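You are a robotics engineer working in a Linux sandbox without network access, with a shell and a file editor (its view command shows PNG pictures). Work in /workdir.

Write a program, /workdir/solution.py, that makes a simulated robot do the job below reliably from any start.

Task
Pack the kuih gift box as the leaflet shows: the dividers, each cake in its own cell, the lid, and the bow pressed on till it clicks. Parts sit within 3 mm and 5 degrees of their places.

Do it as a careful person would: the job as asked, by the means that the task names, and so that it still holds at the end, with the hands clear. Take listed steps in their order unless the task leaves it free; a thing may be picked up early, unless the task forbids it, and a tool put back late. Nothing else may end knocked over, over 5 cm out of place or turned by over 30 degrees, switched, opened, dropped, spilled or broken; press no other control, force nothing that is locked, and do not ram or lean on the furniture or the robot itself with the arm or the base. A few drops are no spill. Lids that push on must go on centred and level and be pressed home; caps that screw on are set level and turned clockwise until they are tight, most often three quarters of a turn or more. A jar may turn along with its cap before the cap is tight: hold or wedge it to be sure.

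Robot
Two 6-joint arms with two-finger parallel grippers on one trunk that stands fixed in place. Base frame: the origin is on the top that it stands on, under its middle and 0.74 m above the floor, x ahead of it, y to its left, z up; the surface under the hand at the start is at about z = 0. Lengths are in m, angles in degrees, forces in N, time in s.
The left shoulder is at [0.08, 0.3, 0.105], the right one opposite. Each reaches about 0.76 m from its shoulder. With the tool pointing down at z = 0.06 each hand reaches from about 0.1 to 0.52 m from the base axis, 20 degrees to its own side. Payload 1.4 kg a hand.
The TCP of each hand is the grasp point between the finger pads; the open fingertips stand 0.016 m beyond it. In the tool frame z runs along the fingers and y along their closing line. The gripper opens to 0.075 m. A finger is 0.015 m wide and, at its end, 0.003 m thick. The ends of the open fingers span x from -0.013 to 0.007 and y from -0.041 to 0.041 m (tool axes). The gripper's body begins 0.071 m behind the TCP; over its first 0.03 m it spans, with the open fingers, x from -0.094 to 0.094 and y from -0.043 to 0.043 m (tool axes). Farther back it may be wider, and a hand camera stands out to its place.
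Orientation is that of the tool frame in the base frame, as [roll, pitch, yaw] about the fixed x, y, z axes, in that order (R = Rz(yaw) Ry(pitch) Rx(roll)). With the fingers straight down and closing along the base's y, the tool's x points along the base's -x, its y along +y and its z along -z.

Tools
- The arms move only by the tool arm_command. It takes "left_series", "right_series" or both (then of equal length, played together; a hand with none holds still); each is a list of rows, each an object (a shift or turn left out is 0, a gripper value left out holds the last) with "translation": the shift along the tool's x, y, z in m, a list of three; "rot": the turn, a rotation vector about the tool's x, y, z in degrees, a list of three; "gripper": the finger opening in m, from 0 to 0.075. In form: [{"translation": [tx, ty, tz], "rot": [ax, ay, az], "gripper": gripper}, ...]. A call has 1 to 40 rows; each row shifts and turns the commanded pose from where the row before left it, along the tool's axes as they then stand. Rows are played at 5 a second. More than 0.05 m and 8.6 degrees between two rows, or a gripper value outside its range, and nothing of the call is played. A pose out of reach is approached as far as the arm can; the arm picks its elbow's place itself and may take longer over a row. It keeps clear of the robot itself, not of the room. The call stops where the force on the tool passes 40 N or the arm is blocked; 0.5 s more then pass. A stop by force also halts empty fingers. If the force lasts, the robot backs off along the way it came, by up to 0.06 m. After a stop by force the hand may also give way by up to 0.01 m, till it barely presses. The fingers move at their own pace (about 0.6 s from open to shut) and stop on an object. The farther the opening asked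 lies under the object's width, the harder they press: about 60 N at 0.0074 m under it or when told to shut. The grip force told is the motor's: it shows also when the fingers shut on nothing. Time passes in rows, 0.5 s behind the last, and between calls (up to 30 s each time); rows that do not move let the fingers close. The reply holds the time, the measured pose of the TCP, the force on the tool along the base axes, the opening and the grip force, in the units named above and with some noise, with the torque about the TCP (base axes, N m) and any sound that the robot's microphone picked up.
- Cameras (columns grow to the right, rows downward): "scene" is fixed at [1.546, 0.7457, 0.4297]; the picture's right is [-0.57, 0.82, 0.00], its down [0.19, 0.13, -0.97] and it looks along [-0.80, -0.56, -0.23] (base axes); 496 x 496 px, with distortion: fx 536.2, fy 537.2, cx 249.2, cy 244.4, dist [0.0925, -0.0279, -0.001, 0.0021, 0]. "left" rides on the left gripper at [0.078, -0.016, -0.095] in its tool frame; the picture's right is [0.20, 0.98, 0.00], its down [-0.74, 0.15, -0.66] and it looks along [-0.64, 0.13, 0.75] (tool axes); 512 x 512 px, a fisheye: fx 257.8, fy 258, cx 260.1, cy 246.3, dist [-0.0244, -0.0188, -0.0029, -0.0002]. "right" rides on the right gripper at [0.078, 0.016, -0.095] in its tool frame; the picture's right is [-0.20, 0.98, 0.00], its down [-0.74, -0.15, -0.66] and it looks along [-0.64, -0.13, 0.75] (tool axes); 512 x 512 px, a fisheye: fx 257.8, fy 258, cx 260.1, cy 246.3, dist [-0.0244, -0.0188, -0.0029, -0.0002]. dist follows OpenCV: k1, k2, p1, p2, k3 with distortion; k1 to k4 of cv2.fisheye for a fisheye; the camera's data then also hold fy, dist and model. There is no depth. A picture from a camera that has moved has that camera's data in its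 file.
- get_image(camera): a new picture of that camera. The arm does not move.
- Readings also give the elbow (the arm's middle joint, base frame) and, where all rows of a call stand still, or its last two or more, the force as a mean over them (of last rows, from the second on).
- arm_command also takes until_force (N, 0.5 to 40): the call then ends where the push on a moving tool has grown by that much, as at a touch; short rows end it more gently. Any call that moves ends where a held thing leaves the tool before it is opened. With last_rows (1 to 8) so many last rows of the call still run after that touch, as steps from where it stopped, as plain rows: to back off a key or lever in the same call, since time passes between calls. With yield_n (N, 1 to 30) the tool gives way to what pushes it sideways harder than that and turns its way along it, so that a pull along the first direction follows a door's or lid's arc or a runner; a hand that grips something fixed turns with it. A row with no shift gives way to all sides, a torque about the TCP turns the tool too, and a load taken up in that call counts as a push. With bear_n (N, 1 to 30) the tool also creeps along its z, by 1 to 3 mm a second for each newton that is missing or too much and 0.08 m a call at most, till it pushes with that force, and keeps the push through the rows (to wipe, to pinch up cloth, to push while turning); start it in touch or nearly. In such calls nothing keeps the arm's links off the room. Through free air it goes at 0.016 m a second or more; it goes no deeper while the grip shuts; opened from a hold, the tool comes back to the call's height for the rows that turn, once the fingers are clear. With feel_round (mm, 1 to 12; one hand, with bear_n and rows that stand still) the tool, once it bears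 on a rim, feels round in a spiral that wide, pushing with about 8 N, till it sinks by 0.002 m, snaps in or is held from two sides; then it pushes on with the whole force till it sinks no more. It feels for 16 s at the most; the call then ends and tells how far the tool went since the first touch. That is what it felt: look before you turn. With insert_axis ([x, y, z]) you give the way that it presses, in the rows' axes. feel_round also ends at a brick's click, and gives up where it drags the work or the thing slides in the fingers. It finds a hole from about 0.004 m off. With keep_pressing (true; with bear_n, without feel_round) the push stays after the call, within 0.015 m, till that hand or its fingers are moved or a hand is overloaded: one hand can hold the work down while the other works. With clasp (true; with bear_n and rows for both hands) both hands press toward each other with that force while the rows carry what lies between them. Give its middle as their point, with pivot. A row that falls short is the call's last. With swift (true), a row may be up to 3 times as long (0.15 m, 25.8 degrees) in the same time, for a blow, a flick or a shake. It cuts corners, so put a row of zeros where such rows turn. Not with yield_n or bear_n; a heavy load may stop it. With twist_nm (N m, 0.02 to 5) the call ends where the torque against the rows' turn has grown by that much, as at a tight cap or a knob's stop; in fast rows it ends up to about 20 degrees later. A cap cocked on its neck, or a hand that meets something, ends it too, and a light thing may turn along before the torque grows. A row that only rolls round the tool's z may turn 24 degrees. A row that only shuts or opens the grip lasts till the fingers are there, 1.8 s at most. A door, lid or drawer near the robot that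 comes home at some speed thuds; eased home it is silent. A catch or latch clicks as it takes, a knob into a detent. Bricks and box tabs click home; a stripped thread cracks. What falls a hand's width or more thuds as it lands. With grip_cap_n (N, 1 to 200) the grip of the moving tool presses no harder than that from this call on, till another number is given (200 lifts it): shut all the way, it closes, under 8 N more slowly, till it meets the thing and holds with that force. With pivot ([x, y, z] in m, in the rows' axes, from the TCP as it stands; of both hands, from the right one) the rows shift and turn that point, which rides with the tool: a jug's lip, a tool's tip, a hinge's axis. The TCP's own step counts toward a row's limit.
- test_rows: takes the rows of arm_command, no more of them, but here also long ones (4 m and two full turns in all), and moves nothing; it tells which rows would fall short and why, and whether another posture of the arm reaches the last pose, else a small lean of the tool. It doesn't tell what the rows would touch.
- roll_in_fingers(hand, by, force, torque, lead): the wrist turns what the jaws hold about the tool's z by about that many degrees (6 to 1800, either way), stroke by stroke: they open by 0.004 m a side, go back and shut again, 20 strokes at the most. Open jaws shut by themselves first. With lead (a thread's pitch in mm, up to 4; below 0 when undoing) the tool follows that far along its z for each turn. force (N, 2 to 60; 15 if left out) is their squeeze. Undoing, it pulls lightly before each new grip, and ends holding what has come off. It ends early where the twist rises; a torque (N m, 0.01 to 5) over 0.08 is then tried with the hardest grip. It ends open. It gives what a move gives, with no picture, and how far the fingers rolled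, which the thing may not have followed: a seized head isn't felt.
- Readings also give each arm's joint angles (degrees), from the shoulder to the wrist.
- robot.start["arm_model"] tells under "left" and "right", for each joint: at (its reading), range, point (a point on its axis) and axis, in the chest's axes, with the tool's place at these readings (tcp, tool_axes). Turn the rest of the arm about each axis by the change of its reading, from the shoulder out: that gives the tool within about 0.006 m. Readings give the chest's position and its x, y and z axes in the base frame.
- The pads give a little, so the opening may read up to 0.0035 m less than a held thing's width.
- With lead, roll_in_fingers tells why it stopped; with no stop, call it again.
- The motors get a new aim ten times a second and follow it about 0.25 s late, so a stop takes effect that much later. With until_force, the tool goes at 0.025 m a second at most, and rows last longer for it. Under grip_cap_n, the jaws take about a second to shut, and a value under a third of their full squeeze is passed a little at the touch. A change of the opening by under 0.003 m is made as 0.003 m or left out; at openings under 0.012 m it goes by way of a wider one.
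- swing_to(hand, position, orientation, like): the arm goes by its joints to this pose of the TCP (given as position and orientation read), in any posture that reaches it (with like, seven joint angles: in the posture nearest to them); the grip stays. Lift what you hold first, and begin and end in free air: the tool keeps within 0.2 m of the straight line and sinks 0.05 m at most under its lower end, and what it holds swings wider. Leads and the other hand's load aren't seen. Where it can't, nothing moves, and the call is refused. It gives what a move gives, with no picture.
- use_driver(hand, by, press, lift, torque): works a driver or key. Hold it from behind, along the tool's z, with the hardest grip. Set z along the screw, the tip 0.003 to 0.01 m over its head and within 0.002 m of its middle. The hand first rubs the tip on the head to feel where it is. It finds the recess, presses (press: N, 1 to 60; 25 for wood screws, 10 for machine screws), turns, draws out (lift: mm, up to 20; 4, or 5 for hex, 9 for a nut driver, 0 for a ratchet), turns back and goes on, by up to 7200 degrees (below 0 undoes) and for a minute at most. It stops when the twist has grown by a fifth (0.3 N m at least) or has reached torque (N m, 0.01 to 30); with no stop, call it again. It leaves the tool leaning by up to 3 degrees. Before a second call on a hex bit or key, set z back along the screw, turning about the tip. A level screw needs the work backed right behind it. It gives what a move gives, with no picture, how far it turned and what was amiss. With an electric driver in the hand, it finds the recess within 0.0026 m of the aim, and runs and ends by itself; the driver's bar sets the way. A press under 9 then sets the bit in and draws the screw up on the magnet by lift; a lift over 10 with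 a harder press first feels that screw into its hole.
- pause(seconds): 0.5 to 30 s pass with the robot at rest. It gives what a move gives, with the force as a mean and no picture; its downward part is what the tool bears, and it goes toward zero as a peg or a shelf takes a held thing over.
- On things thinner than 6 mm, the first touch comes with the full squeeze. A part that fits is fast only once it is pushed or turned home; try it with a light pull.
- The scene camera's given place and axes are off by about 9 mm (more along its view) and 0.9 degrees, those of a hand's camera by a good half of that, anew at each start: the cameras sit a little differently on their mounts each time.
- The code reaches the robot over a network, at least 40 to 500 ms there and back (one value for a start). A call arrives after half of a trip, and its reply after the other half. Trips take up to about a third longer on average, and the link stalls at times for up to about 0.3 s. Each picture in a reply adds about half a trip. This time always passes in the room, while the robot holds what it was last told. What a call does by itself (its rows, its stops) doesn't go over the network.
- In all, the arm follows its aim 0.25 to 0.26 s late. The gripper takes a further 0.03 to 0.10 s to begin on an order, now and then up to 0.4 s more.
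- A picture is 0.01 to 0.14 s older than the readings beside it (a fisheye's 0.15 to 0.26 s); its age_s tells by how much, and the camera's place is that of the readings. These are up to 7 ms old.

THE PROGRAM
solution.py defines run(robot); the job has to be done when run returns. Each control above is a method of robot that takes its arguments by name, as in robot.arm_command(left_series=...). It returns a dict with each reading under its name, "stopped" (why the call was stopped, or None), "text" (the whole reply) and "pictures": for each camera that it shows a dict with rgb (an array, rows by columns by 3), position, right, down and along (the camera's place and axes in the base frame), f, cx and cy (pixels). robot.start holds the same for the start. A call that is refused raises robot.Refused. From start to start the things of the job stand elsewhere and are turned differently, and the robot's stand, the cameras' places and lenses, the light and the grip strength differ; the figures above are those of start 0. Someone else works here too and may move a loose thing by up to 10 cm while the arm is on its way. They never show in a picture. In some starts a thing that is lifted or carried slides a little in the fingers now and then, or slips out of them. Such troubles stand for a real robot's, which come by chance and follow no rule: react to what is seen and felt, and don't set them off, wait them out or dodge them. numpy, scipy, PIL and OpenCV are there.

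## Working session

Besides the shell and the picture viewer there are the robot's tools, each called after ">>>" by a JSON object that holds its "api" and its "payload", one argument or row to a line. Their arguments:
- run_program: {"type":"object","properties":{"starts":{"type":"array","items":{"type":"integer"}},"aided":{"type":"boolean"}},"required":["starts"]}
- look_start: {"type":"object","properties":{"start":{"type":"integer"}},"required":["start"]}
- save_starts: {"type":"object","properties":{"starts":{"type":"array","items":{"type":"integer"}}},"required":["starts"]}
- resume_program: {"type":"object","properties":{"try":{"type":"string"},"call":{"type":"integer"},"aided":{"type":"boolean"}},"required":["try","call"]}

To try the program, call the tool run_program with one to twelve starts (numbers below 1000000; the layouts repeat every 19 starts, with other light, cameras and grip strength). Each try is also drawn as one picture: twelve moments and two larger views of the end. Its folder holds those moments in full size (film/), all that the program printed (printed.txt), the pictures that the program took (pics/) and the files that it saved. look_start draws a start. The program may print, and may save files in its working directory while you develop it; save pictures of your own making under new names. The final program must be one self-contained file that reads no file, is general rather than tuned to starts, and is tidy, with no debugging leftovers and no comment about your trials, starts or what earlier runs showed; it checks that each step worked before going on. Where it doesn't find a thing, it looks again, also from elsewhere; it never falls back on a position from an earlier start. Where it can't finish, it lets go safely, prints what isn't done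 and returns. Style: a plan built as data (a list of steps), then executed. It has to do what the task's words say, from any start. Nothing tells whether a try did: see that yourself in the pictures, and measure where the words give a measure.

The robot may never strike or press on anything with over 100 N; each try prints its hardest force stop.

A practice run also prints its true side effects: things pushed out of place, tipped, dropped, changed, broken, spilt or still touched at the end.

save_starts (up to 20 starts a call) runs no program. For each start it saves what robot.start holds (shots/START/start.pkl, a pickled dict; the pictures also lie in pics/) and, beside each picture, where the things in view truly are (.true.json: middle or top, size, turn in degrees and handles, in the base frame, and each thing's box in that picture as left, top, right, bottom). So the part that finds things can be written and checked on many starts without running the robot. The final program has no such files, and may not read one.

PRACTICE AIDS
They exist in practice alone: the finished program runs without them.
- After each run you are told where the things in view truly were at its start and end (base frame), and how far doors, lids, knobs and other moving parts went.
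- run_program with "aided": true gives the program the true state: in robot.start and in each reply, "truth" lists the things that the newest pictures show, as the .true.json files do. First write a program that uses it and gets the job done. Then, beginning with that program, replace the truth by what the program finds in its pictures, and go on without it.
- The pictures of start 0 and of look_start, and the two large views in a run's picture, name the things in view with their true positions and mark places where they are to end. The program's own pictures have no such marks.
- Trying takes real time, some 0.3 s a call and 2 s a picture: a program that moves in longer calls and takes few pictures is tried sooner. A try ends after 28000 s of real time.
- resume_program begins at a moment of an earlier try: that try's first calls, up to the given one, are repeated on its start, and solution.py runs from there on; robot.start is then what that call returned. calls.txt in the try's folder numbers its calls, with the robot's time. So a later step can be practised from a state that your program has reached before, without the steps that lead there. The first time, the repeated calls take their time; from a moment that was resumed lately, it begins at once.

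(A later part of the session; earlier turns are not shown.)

>>> {"api": "run_program", "payload": {
  "starts": [177,160,161,162,180,181,182,183,184,185],
  "aided": true
}}

```text
start 177: the program ran to its end; ended at 895 s after 476 calls; force stops 0; side effects: none; picture: runs/104_start177/film.png
truly, at the start (base frame, m): gift box middle [0.563, -0.124, 0.019], turned -177.0 degrees; yellow divider middle [0.692, 0.124, 0.017], turned 172.0 degrees; yellow divider middle [0.688, 0.093, 0.017], turned 172.0 degrees; white divider middle [0.683, 0.061, 0.017], turned 172.0 degrees; white divider middle [0.678, 0.029, 0.017], turned 172.0 degrees; yellow tapioca cake middle [0.261, 0.004, 0.018], turned 160.0 degrees; pink layer cake middle [0.341, 0.051, 0.018], turned 167.0 degrees; blue rice cake middle [0.197, 0.021, 0.018], turned 163.0 degrees; green rice cake middle [0.324, -0.013, 0.018], turned 170.0 degrees; red bean cake middle [0.214, 0.085, 0.017], turned 166.0 degrees; green rice cake middle [0.307, -0.077, 0.018], turned 162.0 degrees; blue rice cake middle [0.18, -0.043, 0.018], turned 169.0 degrees; pink layer cake middle [0.278, 0.068, 0.018], turned 165.0 degrees; yellow tapioca cake middle [0.244, -0.06, 0.018], turned 161.0 degrees; clear lid middle [0.818, -0.207, 0.016], turned -146.0 degrees; ribbon bow middle [0.4, -0.191, 0.018], turned -79.0 degrees
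truly, at the end (base frame, m): gift box middle [0.503, 0.077, 0.019], turned -95.0 degrees; yellow divider middle [0.534, 0.075, 0.017], turned -95.0 degrees; yellow divider middle [0.473, 0.08, 0.017], turned -95.0 degrees; white divider middle [0.501, 0.047, 0.017], turned 175.0 degrees; white divider middle [0.506, 0.107, 0.017], turned 176.0 degrees; yellow tapioca cake middle [0.559, 0.012, 0.02], turned 176.0 degrees; pink layer cake middle [0.564, 0.072, 0.02], turned 175.0 degrees; blue rice cake middle [0.57, 0.133, 0.02], turned -95.0 degrees; green rice cake middle [0.498, 0.017, 0.02], turned 176.0 degrees; red bean cake middle [0.503, 0.077, 0.019], turned 179.0 degrees; green rice cake middle [0.509, 0.139, 0.02], turned 85.0 degrees; blue rice cake middle [0.438, 0.022, 0.02], turned -95.0 degrees; pink layer cake middle [0.443, 0.082, 0.02], turned 175.0 degrees; yellow tapioca cake middle [0.447, 0.142, 0.02], turned -95.0 degrees; clear lid middle [0.504, 0.078, 0.042], turned -95.0 degrees; ribbon bow middle [0.504, 0.078, 0.061], turned -35.0 degrees
Setback: the pink cake does not sit right
Setback: the pink cake does not sit right
Setback: the blue cake does not sit right
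Setback: the hand was stopped
ALL DONE
SCORE 15 parts, worst cl 1.4 mm, wd 1 deg | 0.9 0.5 0.8 0.5 1.2 1.2 0.4 0.8 1.1 1.2 0.8 1.4 0.0 1.4 1.4
real 1333s cpu 152s looks 136 calls 475

start 160: the program ran to its end; ended at 639 s after 379 calls; force stops 0; side effects: none; picture: runs/104_start160/film.png
truly, at the start (base frame, m): gift box middle [0.319, 0.327, 0.019], turned -128.0 degrees; yellow divider middle [0.487, 0.551, 0.017], turned -147.0 degrees; yellow divider middle [0.504, 0.525, 0.017], turned -147.0 degrees; white divider middle [0.522, 0.498, 0.017], turned -147.0 degrees; white divider middle [0.539, 0.471, 0.017], turned -147.0 degrees; yellow tapioca cake middle [0.238, 0.041, 0.018], turned -146.0 degrees; pink layer cake middle [0.249, 0.134, 0.018], turned -139.0 degrees; blue rice cake middle [0.187, 0.0, 0.018], turned -143.0 degrees; green rice cake middle [0.29, 0.083, 0.018], turned -136.0 degrees; red bean cake middle [0.146, 0.052, 0.017], turned -140.0 degrees; green rice cake middle [0.331, 0.031, 0.018], turned -144.0 degrees; blue rice cake middle [0.228, -0.051, 0.018], turned -137.0 degrees; pink layer cake middle [0.197, 0.093, 0.018], turned -141.0 degrees; yellow tapioca cake middle [0.28, -0.01, 0.018], turned -145.0 degrees; clear lid middle [0.577, 0.257, 0.016], turned -51.0 degrees; ribbon bow middle [0.404, 0.173, 0.018], turned -172.0 degrees
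truly, at the end (base frame, m): gift box middle [0.321, 0.328, 0.019], turned -128.0 degrees; yellow divider middle [0.345, 0.31, 0.017], turned -128.0 degrees; yellow divider middle [0.297, 0.348, 0.017], turned -128.0 degrees; white divider middle [0.302, 0.304, 0.017], turned 142.0 degrees; white divider middle [0.34, 0.352, 0.017], turned 142.0 degrees; yellow tapioca cake middle [0.329, 0.243, 0.02], turned -128.0 degrees; pink layer cake middle [0.368, 0.291, 0.02], turned -128.0 degrees; blue rice cake middle [0.406, 0.339, 0.02], turned -128.0 degrees; green rice cake middle [0.282, 0.281, 0.02], turned -38.0 degrees; red bean cake middle [0.319, 0.329, 0.019], turned -56.0 degrees; green rice cake middle [0.357, 0.376, 0.02], turned -38.0 degrees; blue rice cake middle [0.234, 0.318, 0.02], turned -128.0 degrees; pink layer cake middle [0.272, 0.366, 0.02], turned -128.0 degrees; yellow tapioca cake middle [0.31, 0.414, 0.02], turned -38.0 degrees; clear lid middle [0.321, 0.33, 0.042], turned -38.0 degrees; ribbon bow middle [0.321, 0.33, 0.061], turned -148.0 degrees
Setback: the yellow divider is caught on its way down
ALL DONE
SCORE 15 parts, worst yc 2.6 mm, yd 0 deg | 0.8 1.2 0.2 0.2 2.6 0.6 1.2 1.0 0.8 1.5 1.8 1.6 2.2 2.0 2.0
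real 1003s cpu 94s looks 115 calls 378

start 161: the program ran to its end; ended at 813 s after 465 calls; force stops 0; side effects: none; picture: runs/104_start161/film.png
truly, at the start (base frame, m): gift box middle [0.559, 0.216, 0.019], turned 70.0 degrees; yellow divider middle [0.794, 0.191, 0.017], turned -176.0 degrees; yellow divider middle [0.796, 0.16, 0.017], turned -176.0 degrees; white divider middle [0.798, 0.128, 0.017], turned -176.0 degrees; white divider middle [0.8, 0.096, 0.017], turned -176.0 degrees; yellow tapioca cake middle [0.256, 0.047, 0.018], turned 158.0 degrees; pink layer cake middle [0.338, 0.09, 0.018], turned 165.0 degrees; blue rice cake middle [0.193, 0.066, 0.018], turned 161.0 degrees; green rice cake middle [0.319, 0.027, 0.018], turned 168.0 degrees; red bean cake middle [0.212, 0.129, 0.017], turned 164.0 degrees; green rice cake middle [0.3, -0.036, 0.018], turned 160.0 degrees; blue rice cake middle [0.173, 0.003, 0.018], turned 167.0 degrees; pink layer cake middle [0.275, 0.11, 0.018], turned 163.0 degrees; yellow tapioca cake middle [0.236, -0.016, 0.018], turned 159.0 degrees; clear lid middle [0.558, -0.036, 0.016], turned -88.0 degrees; ribbon bow middle [0.369, -0.192, 0.018], turned 148.0 degrees
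truly, at the end (base frame, m): gift box middle [0.378, 0.287, 0.019], turned 114.0 degrees; yellow divider middle [0.351, 0.275, 0.017], turned 114.0 degrees; yellow divider middle [0.406, 0.299, 0.017], turned 114.0 degrees; white divider middle [0.391, 0.259, 0.017], turned -156.0 degrees; white divider middle [0.366, 0.315, 0.017], turned -156.0 degrees; yellow tapioca cake middle [0.458, 0.256, 0.02], turned -156.0 degrees; pink layer cake middle [0.322, 0.262, 0.02], turned -156.0 degrees; blue rice cake middle [0.409, 0.367, 0.02], turned -156.0 degrees; green rice cake middle [0.403, 0.232, 0.02], turned 114.0 degrees; red bean cake middle [0.378, 0.287, 0.019], turned 180.0 degrees; green rice cake middle [0.354, 0.343, 0.02], turned 114.0 degrees; blue rice cake middle [0.347, 0.207, 0.02], turned -66.0 degrees; pink layer cake middle [0.433, 0.311, 0.02], turned -156.0 degrees; yellow tapioca cake middle [0.297, 0.318, 0.02], turned -156.0 degrees; clear lid middle [0.38, 0.287, 0.042], turned -66.0 degrees; ribbon bow middle [0.38, 0.287, 0.061], turned -171.0 degrees
ALL DONE
SCORE 15 parts, worst cl 2.0 mm, yd 0 deg | 1.0 0.4 0.6 0.4 0.5 0.5 0.3 1.1 0.5 0.5 0.8 0.9 0.0 2.0 2.0
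real 1218s cpu 111s looks 128 calls 464

start 162: the program ran to its end; ended at 882 s after 495 calls; force stops 0; side effects: none; picture: runs/104_start162/film.png
truly, at the start (base frame, m): gift box middle [0.492, 0.149, 0.019], turned -22.0 degrees; yellow divider middle [0.764, 0.138, 0.017], turned -175.0 degrees; yellow divider middle [0.767, 0.106, 0.017], turned -175.0 degrees; white divider middle [0.77, 0.075, 0.017], turned -175.0 degrees; white divider middle [0.772, 0.043, 0.017], turned -175.0 degrees; yellow tapioca cake middle [0.206, 0.092, 0.018], turned 180.0 degrees; pink layer cake middle [0.267, 0.163, 0.018], turned -173.0 degrees; blue rice cake middle [0.14, 0.087, 0.018], turned -177.0 degrees; green rice cake middle [0.272, 0.097, 0.018], turned -170.0 degrees; red bean cake middle [0.135, 0.153, 0.017], turned -174.0 degrees; green rice cake middle [0.277, 0.032, 0.018], turned -178.0 degrees; blue rice cake middle [0.146, 0.021, 0.018], turned -171.0 degrees; pink layer cake middle [0.201, 0.158, 0.018], turned -175.0 degrees; yellow tapioca cake middle [0.212, 0.026, 0.018], turned -179.0 degrees; clear lid middle [0.747, -0.099, 0.016], turned 89.0 degrees; ribbon bow middle [0.224, -0.241, 0.018], turned -65.0 degrees
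truly, at the end (base frame, m): gift box middle [0.439, 0.115, 0.019], turned -80.0 degrees; yellow divider middle [0.444, 0.085, 0.017], turned -170.0 degrees; yellow divider middle [0.434, 0.145, 0.017], turned -170.0 degrees; white divider middle [0.409, 0.11, 0.017], turned 100.0 degrees; white divider middle [0.469, 0.121, 0.017], turned 100.0 degrees; yellow tapioca cake middle [0.389, 0.045, 0.02], turned -170.0 degrees; pink layer cake middle [0.449, 0.056, 0.02], turned 100.0 degrees; blue rice cake middle [0.51, 0.065, 0.02], turned -80.0 degrees; green rice cake middle [0.378, 0.104, 0.02], turned -170.0 degrees; red bean cake middle [0.439, 0.116, 0.019], turned -169.0 degrees; green rice cake middle [0.499, 0.126, 0.02], turned -80.0 degrees; blue rice cake middle [0.368, 0.165, 0.02], turned -80.0 degrees; pink layer cake middle [0.428, 0.175, 0.02], turned -170.0 degrees; yellow tapioca cake middle [0.488, 0.187, 0.02], turned -80.0 degrees; clear lid middle [0.44, 0.116, 0.042], turned 100.0 degrees; ribbon bow middle [0.44, 0.116, 0.061], turned 29.0 degrees
Setback: the hand was stopped
Setback: the green cake is not where it was
Setback: the hand met something
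ALL DONE
SCORE 15 parts, worst yc 1.4 mm, yd 0 deg | 0.3 0.3 0.3 0.7 0.8 1.4 1.2 0.4 0.6 0.6 1.0 0.4 1.0 1.4 1.4
real 1393s cpu 163s looks 141 calls 494

start 180: the program ran to its end; ended at 960 s after 446 calls; force stops 0; side effects: none; picture: runs/104_start180/film.png
truly, at the start (base frame, m): gift box middle [0.559, 0.216, 0.019], turned 70.0 degrees; yellow divider middle [0.794, 0.191, 0.017], turned -176.0 degrees; yellow divider middle [0.796, 0.16, 0.017], turned -176.0 degrees; white divider middle [0.798, 0.128, 0.017], turned -176.0 degrees; white divider middle [0.8, 0.096, 0.017], turned -176.0 degrees; yellow tapioca cake middle [0.256, 0.047, 0.018], turned 158.0 degrees; pink layer cake middle [0.338, 0.09, 0.018], turned 165.0 degrees; blue rice cake middle [0.193, 0.066, 0.018], turned 161.0 degrees; green rice cake middle [0.319, 0.027, 0.018], turned 168.0 degrees; red bean cake middle [0.212, 0.129, 0.017], turned 164.0 degrees; green rice cake middle [0.3, -0.036, 0.018], turned 160.0 degrees; blue rice cake middle [0.173, 0.003, 0.018], turned 167.0 degrees; pink layer cake middle [0.275, 0.11, 0.018], turned 163.0 degrees; yellow tapioca cake middle [0.236, -0.016, 0.018], turned 159.0 degrees; clear lid middle [0.558, -0.036, 0.016], turned -88.0 degrees; ribbon bow middle [0.369, -0.192, 0.018], turned 148.0 degrees
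truly, at the end (base frame, m): gift box middle [0.378, 0.287, 0.019], turned 114.0 degrees; yellow divider middle [0.366, 0.315, 0.017], turned -156.0 degrees; yellow divider middle [0.391, 0.259, 0.017], turned -156.0 degrees; white divider middle [0.351, 0.274, 0.017], turned 114.0 degrees; white divider middle [0.407, 0.299, 0.017], turned 114.0 degrees; yellow tapioca cake middle [0.347, 0.207, 0.02], turned -156.0 degrees; pink layer cake middle [0.403, 0.232, 0.02], turned 114.0 degrees; blue rice cake middle [0.458, 0.257, 0.02], turned -156.0 degrees; green rice cake middle [0.322, 0.262, 0.02], turned -156.0 degrees; red bean cake middle [0.379, 0.288, 0.019], turned -168.0 degrees; green rice cake middle [0.433, 0.313, 0.02], turned -156.0 degrees; blue rice cake middle [0.297, 0.318, 0.02], turned -66.0 degrees; pink layer cake middle [0.353, 0.343, 0.02], turned -156.0 degrees; yellow tapioca cake middle [0.41, 0.368, 0.02], turned -155.0 degrees; clear lid middle [0.38, 0.287, 0.042], turned -66.0 degrees; ribbon bow middle [0.38, 0.287, 0.061], turned -153.0 degrees
Setback: the pink cake is not where it was
ALL DONE
SCORE 15 parts, worst cl 2.0 mm, yc 1 deg | 0.4 0.6 1.0 1.2 0.5 1.2 0.8 0.3 1.1 0.5 0.3 1.4 1.4 2.0 2.0
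real 1323s cpu 109s looks 127 calls 445

start 181: the program ran to its end; ended at 871 s after 462 calls; force stops 0; side effects: none; picture: runs/104_start181/film.png
truly, at the start (base frame, m): gift box middle [0.492, 0.149, 0.019], turned -22.0 degrees; yellow divider middle [0.764, 0.138, 0.017], turned -175.0 degrees; yellow divider middle [0.767, 0.106, 0.017], turned -175.0 degrees; white divider middle [0.77, 0.075, 0.017], turned -175.0 degrees; white divider middle [0.772, 0.043, 0.017], turned -175.0 degrees; yellow tapioca cake middle [0.206, 0.092, 0.018], turned 180.0 degrees; pink layer cake middle [0.267, 0.163, 0.018], turned -173.0 degrees; blue rice cake middle [0.14, 0.087, 0.018], turned -177.0 degrees; green rice cake middle [0.272, 0.097, 0.018], turned -170.0 degrees; red bean cake middle [0.135, 0.153, 0.017], turned -174.0 degrees; green rice cake middle [0.277, 0.032, 0.018], turned -178.0 degrees; blue rice cake middle [0.146, 0.021, 0.018], turned -171.0 degrees; pink layer cake middle [0.201, 0.158, 0.018], turned -175.0 degrees; yellow tapioca cake middle [0.212, 0.026, 0.018], turned -179.0 degrees; clear lid middle [0.747, -0.099, 0.016], turned 89.0 degrees; ribbon bow middle [0.224, -0.241, 0.018], turned -65.0 degrees
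truly, at the end (base frame, m): gift box middle [0.439, 0.114, 0.019], turned -81.0 degrees; yellow divider middle [0.444, 0.084, 0.017], turned -171.0 degrees; yellow divider middle [0.435, 0.145, 0.017], turned -171.0 degrees; white divider middle [0.409, 0.11, 0.017], turned 99.0 degrees; white divider middle [0.469, 0.119, 0.017], turned 99.0 degrees; yellow tapioca cake middle [0.389, 0.045, 0.02], turned -171.0 degrees; pink layer cake middle [0.448, 0.055, 0.02], turned 99.0 degrees; blue rice cake middle [0.369, 0.165, 0.02], turned -81.0 degrees; green rice cake middle [0.379, 0.105, 0.02], turned -81.0 degrees; red bean cake middle [0.438, 0.114, 0.019], turned 169.0 degrees; green rice cake middle [0.498, 0.125, 0.02], turned -81.0 degrees; blue rice cake middle [0.509, 0.064, 0.02], turned -81.0 degrees; pink layer cake middle [0.43, 0.175, 0.02], turned -171.0 degrees; yellow tapioca cake middle [0.49, 0.186, 0.02], turned -81.0 degrees; clear lid middle [0.44, 0.116, 0.042], turned 99.0 degrees; ribbon bow middle [0.44, 0.116, 0.061], turned 14.0 degrees
ALL DONE
SCORE 15 parts, worst cl 2.2 mm, yd 0 deg | 0.3 1.2 0.8 0.3 1.1 2.2 1.4 0.9 0.4 0.7 0.6 1.9 1.0 2.2 2.2
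real 1330s cpu 152s looks 133 calls 461

start 182: the program ran to its end; ended at 940 s after 511 calls; force stops 0; side effects: none; picture: runs/104_start182/film.png
truly, at the start (base frame, m): gift box middle [0.541, -0.002, 0.019], turned -93.0 degrees; yellow divider middle [0.792, 0.099, 0.017], turned 170.0 degrees; yellow divider middle [0.787, 0.067, 0.017], turned 170.0 degrees; white divider middle [0.782, 0.036, 0.017], turned 170.0 degrees; white divider middle [0.776, 0.004, 0.017], turned 170.0 degrees; yellow tapioca cake middle [0.268, 0.056, 0.018], turned 158.0 degrees; pink layer cake middle [0.351, 0.1, 0.018], turned 165.0 degrees; blue rice cake middle [0.205, 0.075, 0.018], turned 161.0 degrees; green rice cake middle [0.331, 0.036, 0.018], turned 168.0 degrees; red bean cake middle [0.225, 0.138, 0.017], turned 164.0 degrees; green rice cake middle [0.312, -0.027, 0.018], turned 160.0 degrees; blue rice cake middle [0.186, 0.012, 0.018], turned 167.0 degrees; pink layer cake middle [0.288, 0.119, 0.018], turned 163.0 degrees; yellow tapioca cake middle [0.249, -0.007, 0.018], turned 159.0 degrees; clear lid middle [0.807, -0.17, 0.016], turned -173.0 degrees; ribbon bow middle [0.242, -0.157, 0.018], turned -56.0 degrees
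truly, at the end (base frame, m): gift box middle [0.523, 0.064, 0.019], turned -122.0 degrees; yellow divider middle [0.507, 0.038, 0.017], turned 148.0 degrees; yellow divider middle [0.539, 0.09, 0.017], turned 148.0 degrees; white divider middle [0.549, 0.048, 0.017], turned 58.0 degrees; white divider middle [0.497, 0.08, 0.017], turned 58.0 degrees; yellow tapioca cake middle [0.439, 0.045, 0.02], turned 148.0 degrees; pink layer cake middle [0.556, 0.117, 0.02], turned 148.0 degrees; blue rice cake middle [0.544, -0.02, 0.02], turned 148.0 degrees; green rice cake middle [0.47, 0.097, 0.02], turned 149.0 degrees; red bean cake middle [0.524, 0.064, 0.019], turned 170.0 degrees; green rice cake middle [0.575, 0.032, 0.02], turned 149.0 degrees; blue rice cake middle [0.503, 0.148, 0.02], turned -122.0 degrees; pink layer cake middle [0.492, 0.012, 0.02], turned 148.0 degrees; yellow tapioca cake middle [0.607, 0.084, 0.02], turned -122.0 degrees; clear lid middle [0.525, 0.064, 0.042], turned -122.0 degrees; ribbon bow middle [0.525, 0.064, 0.061], turned -12.0 degrees
Setback: the blue cake does not sit right
Setback: the bow has not clicked home
ALL DONE
SCORE 15 parts, worst cl 2.0 mm, gc 1 deg | 0.2 0.2 0.2 0.2 0.4 0.6 1.4 1.4 1.6 0.6 1.4 0.4 1.0 2.0 2.0
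real 1392s cpu 146s looks 138 calls 510

start 183: the program ran to its end; ended at 1034 s after 575 calls; force stops 0; side effects: none; picture: runs/104_start183/film.png
truly, at the start (base frame, m): gift box middle [0.525, 0.142, 0.019], turned 0.0 degrees; yellow divider middle [0.753, 0.171, 0.017], turned 177.0 degrees; yellow divider middle [0.751, 0.139, 0.017], turned 177.0 degrees; white divider middle [0.75, 0.107, 0.017], turned 177.0 degrees; white divider middle [0.748, 0.075, 0.017], turned 177.0 degrees; yellow tapioca cake middle [0.271, 0.001, 0.018], turned 167.0 degrees; pink layer cake middle [0.346, 0.056, 0.018], turned 174.0 degrees; blue rice cake middle [0.206, 0.01, 0.018], turned 170.0 degrees; green rice cake middle [0.337, -0.009, 0.018], turned 177.0 degrees; red bean cake middle [0.216, 0.076, 0.017], turned 173.0 degrees; green rice cake middle [0.327, -0.074, 0.018], turned 169.0 degrees; blue rice cake middle [0.196, -0.055, 0.018], turned 176.0 degrees; pink layer cake middle [0.281, 0.066, 0.018], turned 172.0 degrees; yellow tapioca cake middle [0.262, -0.065, 0.018], turned 168.0 degrees; clear lid middle [0.715, -0.147, 0.016], turned -73.0 degrees; ribbon bow middle [0.375, -0.218, 0.018], turned -71.0 degrees
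truly, at the end (base frame, m): gift box middle [0.372, 0.24, 0.019], turned -29.0 degrees; yellow divider middle [0.357, 0.213, 0.017], turned 151.0 degrees; yellow divider middle [0.387, 0.266, 0.017], turned 151.0 degrees; white divider middle [0.398, 0.225, 0.017], turned -119.0 degrees; white divider middle [0.345, 0.255, 0.017], turned -119.0 degrees; yellow tapioca cake middle [0.287, 0.216, 0.02], turned 151.0 degrees; pink layer cake middle [0.401, 0.293, 0.02], turned -119.0 degrees; blue rice cake middle [0.396, 0.157, 0.02], turned 151.0 degrees; green rice cake middle [0.318, 0.269, 0.02], turned 151.0 degrees; red bean cake middle [0.372, 0.239, 0.019], turned -111.0 degrees; green rice cake middle [0.424, 0.21, 0.02], turned 151.0 degrees; blue rice cake middle [0.347, 0.322, 0.02], turned -119.0 degrees; pink layer cake middle [0.341, 0.185, 0.02], turned -119.0 degrees; yellow tapioca cake middle [0.456, 0.263, 0.02], turned -119.0 degrees; clear lid middle [0.373, 0.24, 0.042], turned -29.0 degrees; ribbon bow middle [0.373, 0.24, 0.061], turned -32.0 degrees
RESURVEY [np.float64(0.87), np.float64(0.8)] [-0.4 -1.1  2. ] [-0.6  0.2 -2.8]
Setback: the yellow cake does not sit right
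Setback: the hand met something
ALL DONE
SCORE 15 parts, worst pc 2.2 mm, yd 0 deg | 0.4 0.7 0.7 0.4 2.1 1.3 0.7 2.2 0.2 1.5 0.9 1.4 1.0 1.0 1.0
real 1493s cpu 144s looks 166 calls 574

start 184: the program ran to its end; ended at 894 s after 471 calls; force stops 0; side effects: none; picture: runs/104_start184/film.png
truly, at the start (base frame, m): gift box middle [0.491, 0.072, 0.019], turned -87.0 degrees; yellow divider middle [0.772, 0.148, 0.017], turned 158.0 degrees; yellow divider middle [0.76, 0.118, 0.017], turned 158.0 degrees; white divider middle [0.748, 0.088, 0.017], turned 158.0 degrees; white divider middle [0.736, 0.059, 0.017], turned 158.0 degrees; yellow tapioca cake middle [0.216, 0.031, 0.018], turned -175.0 degrees; pink layer cake middle [0.27, 0.108, 0.018], turned -168.0 degrees; blue rice cake middle [0.151, 0.02, 0.018], turned -172.0 degrees; green rice cake middle [0.281, 0.043, 0.018], turned -165.0 degrees; red bean cake middle [0.14, 0.085, 0.017], turned -169.0 degrees; green rice cake middle [0.292, -0.022, 0.018], turned -173.0 degrees; blue rice cake middle [0.162, -0.045, 0.018], turned -166.0 degrees; pink layer cake middle [0.205, 0.096, 0.018], turned -170.0 degrees; yellow tapioca cake middle [0.227, -0.034, 0.018], turned -174.0 degrees; clear lid middle [0.763, -0.252, 0.016], turned -174.0 degrees; ribbon bow middle [0.46, -0.148, 0.018], turned -77.0 degrees
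truly, at the end (base frame, m): gift box middle [0.427, 0.115, 0.019], turned -77.0 degrees; yellow divider middle [0.421, 0.144, 0.017], turned -167.0 degrees; yellow divider middle [0.434, 0.085, 0.017], turned -167.0 degrees; white divider middle [0.457, 0.121, 0.017], turned 103.0 degrees; white divider middle [0.397, 0.108, 0.017], turned 103.0 degrees; yellow tapioca cake middle [0.381, 0.042, 0.02], turned -167.0 degrees; pink layer cake middle [0.44, 0.056, 0.02], turned -167.0 degrees; blue rice cake middle [0.5, 0.068, 0.02], turned -78.0 degrees; green rice cake middle [0.367, 0.102, 0.02], turned -77.0 degrees; red bean cake middle [0.428, 0.114, 0.019], turned -137.0 degrees; green rice cake middle [0.487, 0.128, 0.02], turned -77.0 degrees; blue rice cake middle [0.354, 0.161, 0.02], turned -78.0 degrees; pink layer cake middle [0.414, 0.173, 0.02], turned -167.0 degrees; yellow tapioca cake middle [0.474, 0.188, 0.02], turned -78.0 degrees; clear lid middle [0.428, 0.115, 0.042], turned -167.0 degrees; ribbon bow middle [0.428, 0.115, 0.061], turned -61.0 degrees
Setback: the box is not where it was
Setback: the hand met something
Setback: the yellow cake does not sit right
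ALL DONE
SCORE 15 parts, worst pc 1.6 mm, yc 1 deg | 1.1 0.3 0.9 0.3 0.3 1.3 0.8 1.6 1.3 0.3 0.9 0.9 1.4 1.0 1.0
real 1360s cpu 161s looks 140 calls 470

start 185: the program ran to its end; ended at 810 s after 444 calls; force stops 0; side effects: none; picture: runs/104_start185/film.png
truly, at the start (base frame, m): gift box middle [0.477, 0.005, 0.019], turned -86.0 degrees; yellow divider middle [0.68, 0.188, 0.017], turned -170.0 degrees; yellow divider middle [0.685, 0.156, 0.017], turned -170.0 degrees; white divider middle [0.691, 0.125, 0.017], turned -170.0 degrees; white divider middle [0.696, 0.093, 0.017], turned -170.0 degrees; yellow tapioca cake middle [0.227, -0.036, 0.018], turned 170.0 degrees; pink layer cake middle [0.298, 0.024, 0.018], turned 177.0 degrees; blue rice cake middle [0.161, -0.03, 0.018], turned 173.0 degrees; green rice cake middle [0.292, -0.042, 0.018], turned 180.0 degrees; red bean cake middle [0.167, 0.036, 0.017], turned 176.0 degrees; green rice cake middle [0.287, -0.108, 0.018], turned 172.0 degrees; blue rice cake middle [0.155, -0.096, 0.018], turned 179.0 degrees; pink layer cake middle [0.233, 0.03, 0.018], turned 175.0 degrees; yellow tapioca cake middle [0.221, -0.102, 0.018], turned 171.0 degrees; clear lid middle [0.803, -0.099, 0.016], turned -169.0 degrees; ribbon bow middle [0.376, -0.211, 0.018], turned 115.0 degrees
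truly, at the end (base frame, m): gift box middle [0.468, 0.179, 0.019], turned -72.0 degrees; yellow divider middle [0.498, 0.189, 0.017], turned 108.0 degrees; yellow divider middle [0.44, 0.17, 0.017], turned 108.0 degrees; white divider middle [0.459, 0.208, 0.017], turned -162.0 degrees; white divider middle [0.478, 0.151, 0.017], turned -162.0 degrees; yellow tapioca cake middle [0.546, 0.142, 0.02], turned -71.0 degrees; pink layer cake middle [0.524, 0.198, 0.02], turned -72.0 degrees; blue rice cake middle [0.507, 0.257, 0.02], turned -72.0 degrees; green rice cake middle [0.487, 0.122, 0.02], turned -162.0 degrees; red bean cake middle [0.468, 0.179, 0.019], turned -142.0 degrees; green rice cake middle [0.449, 0.237, 0.02], turned -162.0 degrees; blue rice cake middle [0.43, 0.102, 0.02], turned -162.0 degrees; pink layer cake middle [0.411, 0.16, 0.02], turned -72.0 degrees; yellow tapioca cake middle [0.39, 0.218, 0.02], turned -71.0 degrees; clear lid middle [0.469, 0.18, 0.042], turned -162.0 degrees; ribbon bow middle [0.469, 0.18, 0.061], turned 166.0 degrees
Setback: the green cake is not where it was
ALL DONE
SCORE 15 parts, worst yc 2.4 mm, yc 1 deg | 1.1 1.1 0.4 1.2 2.4 1.1 2.0 1.0 1.1 1.2 1.0 0.2 0.0 1.4 1.4
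real 1200s cpu 126s looks 124 calls 443
```

```bash
cd /workdir/dev; rm -rf src_104; cp -r src src_104; python3 build.py final; cd ..; wc solution.py; awk 'length>120{print FNR": "length}' solution.py; grep -n -i -E "open\(|pickle|truth|debug|trial|start [0-9]|TODO|imwrite" solution.py; python3 -m pyflakes solution.py 2>/dev/null | head; cat dev/src/a_geometry.py
```

```text
  2583  16626 132788 solution.py
"""Packs the kuih gift box as its leaflet shows: four dividers, nine cakes, the lid and the bow.

The hand cameras find each thing by its colours and match its outline to a model. All matches go into one Kalman
filter, which also learns how the arms and the cameras truly stand. What lies out of easy reach is first drawn
nearer, and the box is slid to where the hands can work in it. Every step is checked by sight and by feel, and is
taken up afresh after a setback. The plan is at the end of the file.
"""
import contextlib
import copy
import functools
import itertools
import time
from dataclasses import dataclass
from typing import Callable

import cv2
import numpy as np
from scipy.sparse import csr_matrix
from scipy.sparse.csgraph import dijkstra
from scipy.spatial import ConvexHull, cKDTree
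from scipy.spatial.transform import Rotation

MM = 0.001
DEG = np.pi / 180


# ---------------------------------------------------------------- rigid motions

def frame(p=(0, 0, 0), R=np.eye(3)):
    """The 4 x 4 pose with origin p and axes R; either may be a stack."""
    p, R = np.asarray(p, float), np.asarray(R, float)
    T = np.zeros(np.broadcast_shapes(p.shape[:-1], R.shape[:-2]) + (4, 4))
    T[..., :3, :3], T[..., :3, 3], T[..., 3, 3] = R, p, 1
    return T


def about(axis, angle):
    """The turn about the x, y or z axis (0, 1, 2), as a pose."""
    angle = np.asarray(angle, float)
    T, i, j = np.zeros(angle.shape + (4, 4)), (axis + 1) % 3, (axis + 2) % 3
    T[..., axis, axis] = T[..., 3, 3] = 1
    T[..., i, i] = T[..., j, j] = np.cos(angle)
    T[..., j, i], T[..., i, j] = np.sin(angle), -np.sin(angle)
    return T


def shift(x=0., y=0., z=0.):
    return frame(np.stack(np.broadcast_arrays(x, y, z), -1))


def flat(x, y, yaw=0., z=0.):
    return shift(x, y, z) @ about(2, yaw)


def yaw_of(T):
    return np.arctan2(T[..., 1, 0], T[..., 0, 0])


def inv(T):
    R = np.swapaxes(T[..., :3, :3], -1, -2)
    return frame(-(R @ T[..., :3, 3:])[..., 0], R)


def apply(T, points):
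    """Points (n x 3) carried by a pose, or by each of a stack of poses."""
    return np.asarray(points) @ np.swapaxes(T[..., :3, :3], -1, -2) + T[..., None, :3, 3]


def twist(x):
    """The pose for six numbers: a shift and a rotation vector."""
    x = np.array(x, float)
    return frame(x[..., :3], Rotation.from_rotvec(x[..., 3:]).as_matrix())


def untwist(T):
    return np.concatenate([T[..., :3, 3], Rotation.from_matrix(T[..., :3, :3]).as_rotvec()], -1)


def apart(a, b):
    """The distance and the angle between two poses."""
    step = untwist(inv(a) @ b)
    return np.array([norm(step[:3]), norm(step[3:])])


def adjoint(T):
    """Carries a small twist from a pose's own axes to its parent's."""
    R, A = T[:3, :3], np.zeros((6, 6))
    A[:3, :3], A[3:, 3:], A[:3, 3:] = R, R, np.cross(T[:3, 3], R.T).T
    return A


def norm(v):
    return np.linalg.norm(v, axis=-1)


def unit(v):
    return v / (norm(v)[..., None] + 1e-12)


def wrap(angle, period=2 * np.pi):
    return (angle + period / 2) % period - period / 2


def spread(*values):
    """Six standard deviations, given in mm and degrees."""
    return np.array(values) * np.repeat([MM, DEG], 3)


def piecemeal(function, stack, size=300):
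    """Applies a function to a long stack a piece at a time, which spares memory."""
    return np.concatenate([function(piece) for piece in np.array_split(stack, len(stack) // size + 1)])


def covariance(sigma):
    """From standard deviations, or from a matrix whose columns are independent ways to be off."""
    return sigma @ sigma.T if sigma.ndim == 2 else np.diag(sigma ** 2)


# ---------------------------------------------------------------- shapes

class Shape:
    """A union of convex solids, each given as (stuff, corners in mm[, whether its outline is used])."""

    def __init__(self, solids):
        self.solids = solids
        self.stuff = np.array([STUFF.index(solid[0]) for solid in solids])
        self.corners = [np.array(solid[1], float) * MM for solid in solids]
        planes, edges, owners = [], [], []
        for k, (solid, V) in enumerate(zip(solids, self.corners)):
            hull = ConvexHull(V)
            planes.append(np.unique(hull.equations.round(6) + 0., axis=0))
            for i, (triangle, neighbours) in enumerate(zip(hull.simplices, hull.neighbors)):
                for corner, j in enumerate(neighbours):
                    a, b = hull.equations[[i, j], :3]
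                    if j > i and a @ b < .9999:
                        edges.append([*V[np.delete(triangle, corner)], a, b])
                        owners.append(k)
        self.planes = np.array([np.resize(p, (max(map(len, planes)), 4)) for p in planes])
        self.edges, self.owners = np.array(edges), np.array(owners)
        self.traced = np.array([len(solid) < 3 or solid[2] for solid in solids])
        every = np.concatenate(self.corners)
        self.low, self.high = every.min(0), every.max(0)
        self.middle, self.radius = (self.low + self.high) / 2, norm(self.high - self.low) / 2

    def hit(self, eye, rays):
        """How far along each ray the shape begins (inf if it is missed), and the stuff met there."""
        far, stuff = np.full(len(rays), np.inf), np.zeros(len(rays), int)
        near = norm(np.cross(self.middle - eye, unit(rays))) < self.radius
        if near.any():
            slope = np.tensordot(rays[near], self.planes[..., :3], (1, 2))
            t = -(self.planes @ np.r_[eye, 1]) / np.where(slope == 0, 1e-12, slope)
            enter, leave = np.where(slope < 0, t, 0).max(-1), np.where(slope >= 0, t, np.inf).min(-1)
            enter = np.where((enter < leave) & (enter > 0), enter, np.inf)
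            far[near], stuff[near] = enter.min(1), self.stuff[enter.argmin(1)]
        return far, stuff

    def gap(self, pose, balls):
        """The least room between the shape and each set of balls (x, y, z, radius), never overstated."""
        local = (balls[..., :3] - pose[:3, 3]) @ pose[:3, :3]
        far = norm(np.maximum(abs(local - self.middle) - (self.high - self.low) / 2, 0))
        near = far < balls[..., 3] + .03
        if near.any():
            sides = (np.tensordot(local[near], self.planes[..., :3], (1, 2)) + self.planes[..., 3]).max(-1).min(-1)
            far[near] = np.where(far[near] > 0, np.maximum(far[near], sides), sides)
        return (far - balls[..., 3]).min(-1)

    def squeezed(self, axis, scale):
        """The shape as it is when it has given way along an axis."""
        squeeze = np.eye(3) + (scale - 1) * np.outer(axis, axis)
        return Shape([(stuff, np.array(corners) @ squeeze, *rest) for stuff, corners, *rest in self.solids])

    def laden(self, load):
        """The shape together with a load of others: (shape, pose)."""
        return Shape(self.solids + [(stuff, apply(pose, np.array(corners) * MM) / MM, *rest)
                                    for shape, pose in load for stuff, corners, *rest in shape.solids])

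    def balls(self):
        """Small balls strung along the shape's edges."""
        points = np.concatenate([np.linspace(a, b, int(norm(b - a) / .015) + 2) for a, b in self.edges[:, :2]])
        points = points[np.unique((points / .008).round(), axis=0, return_index=True)[1]]
        return np.insert(points, 3, MM, 1)


def carry(T, balls):
    centres = apply(T, balls[:, :3])
    return np.concatenate([centres, np.broadcast_to(balls[:, 3:], centres.shape[:-1] + (1,))], -1)


def between(start, end, parts):
    """Poses at these parts of the straight way from one pose to another."""
    parts = np.asarray(parts, float)[:, None]
    turn = twist(parts * untwist(frame(R=end[:3, :3] @ start[:3, :3].T)))[:, :3, :3]
    return frame(start[:3, 3] + parts * (end - start)[:3, 3], turn @ start[:3, :3])


def brick(xs, ys, zs):
    return list(itertools.product(xs, ys, zs))


def lathe(profile, sides=16):
    """Corners of a round solid with this (radius, height) profile."""
    angles = np.arange(sides) * 2 * np.pi / sides
    grow = 2 / (1 + np.cos(np.pi / sides))
    return [(grow * r * np.cos(a), grow * r * np.sin(a), z) for r, z in profile for a in angles]


def slab(half, corner, zs):
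    """Corners of a square layer with cut corners."""
    return [(sx * x, sy * y, z) for sx, sy, z in brick((1, -1), (1, -1), zs)
            for x, y in ((half, half - corner), (half - corner, half))]


def fourfold(solids):
    return [(stuff, apply(about(2, k * np.pi / 2), corners), *rest)
            for k in range(4) for stuff, corners, *rest in solids]
```

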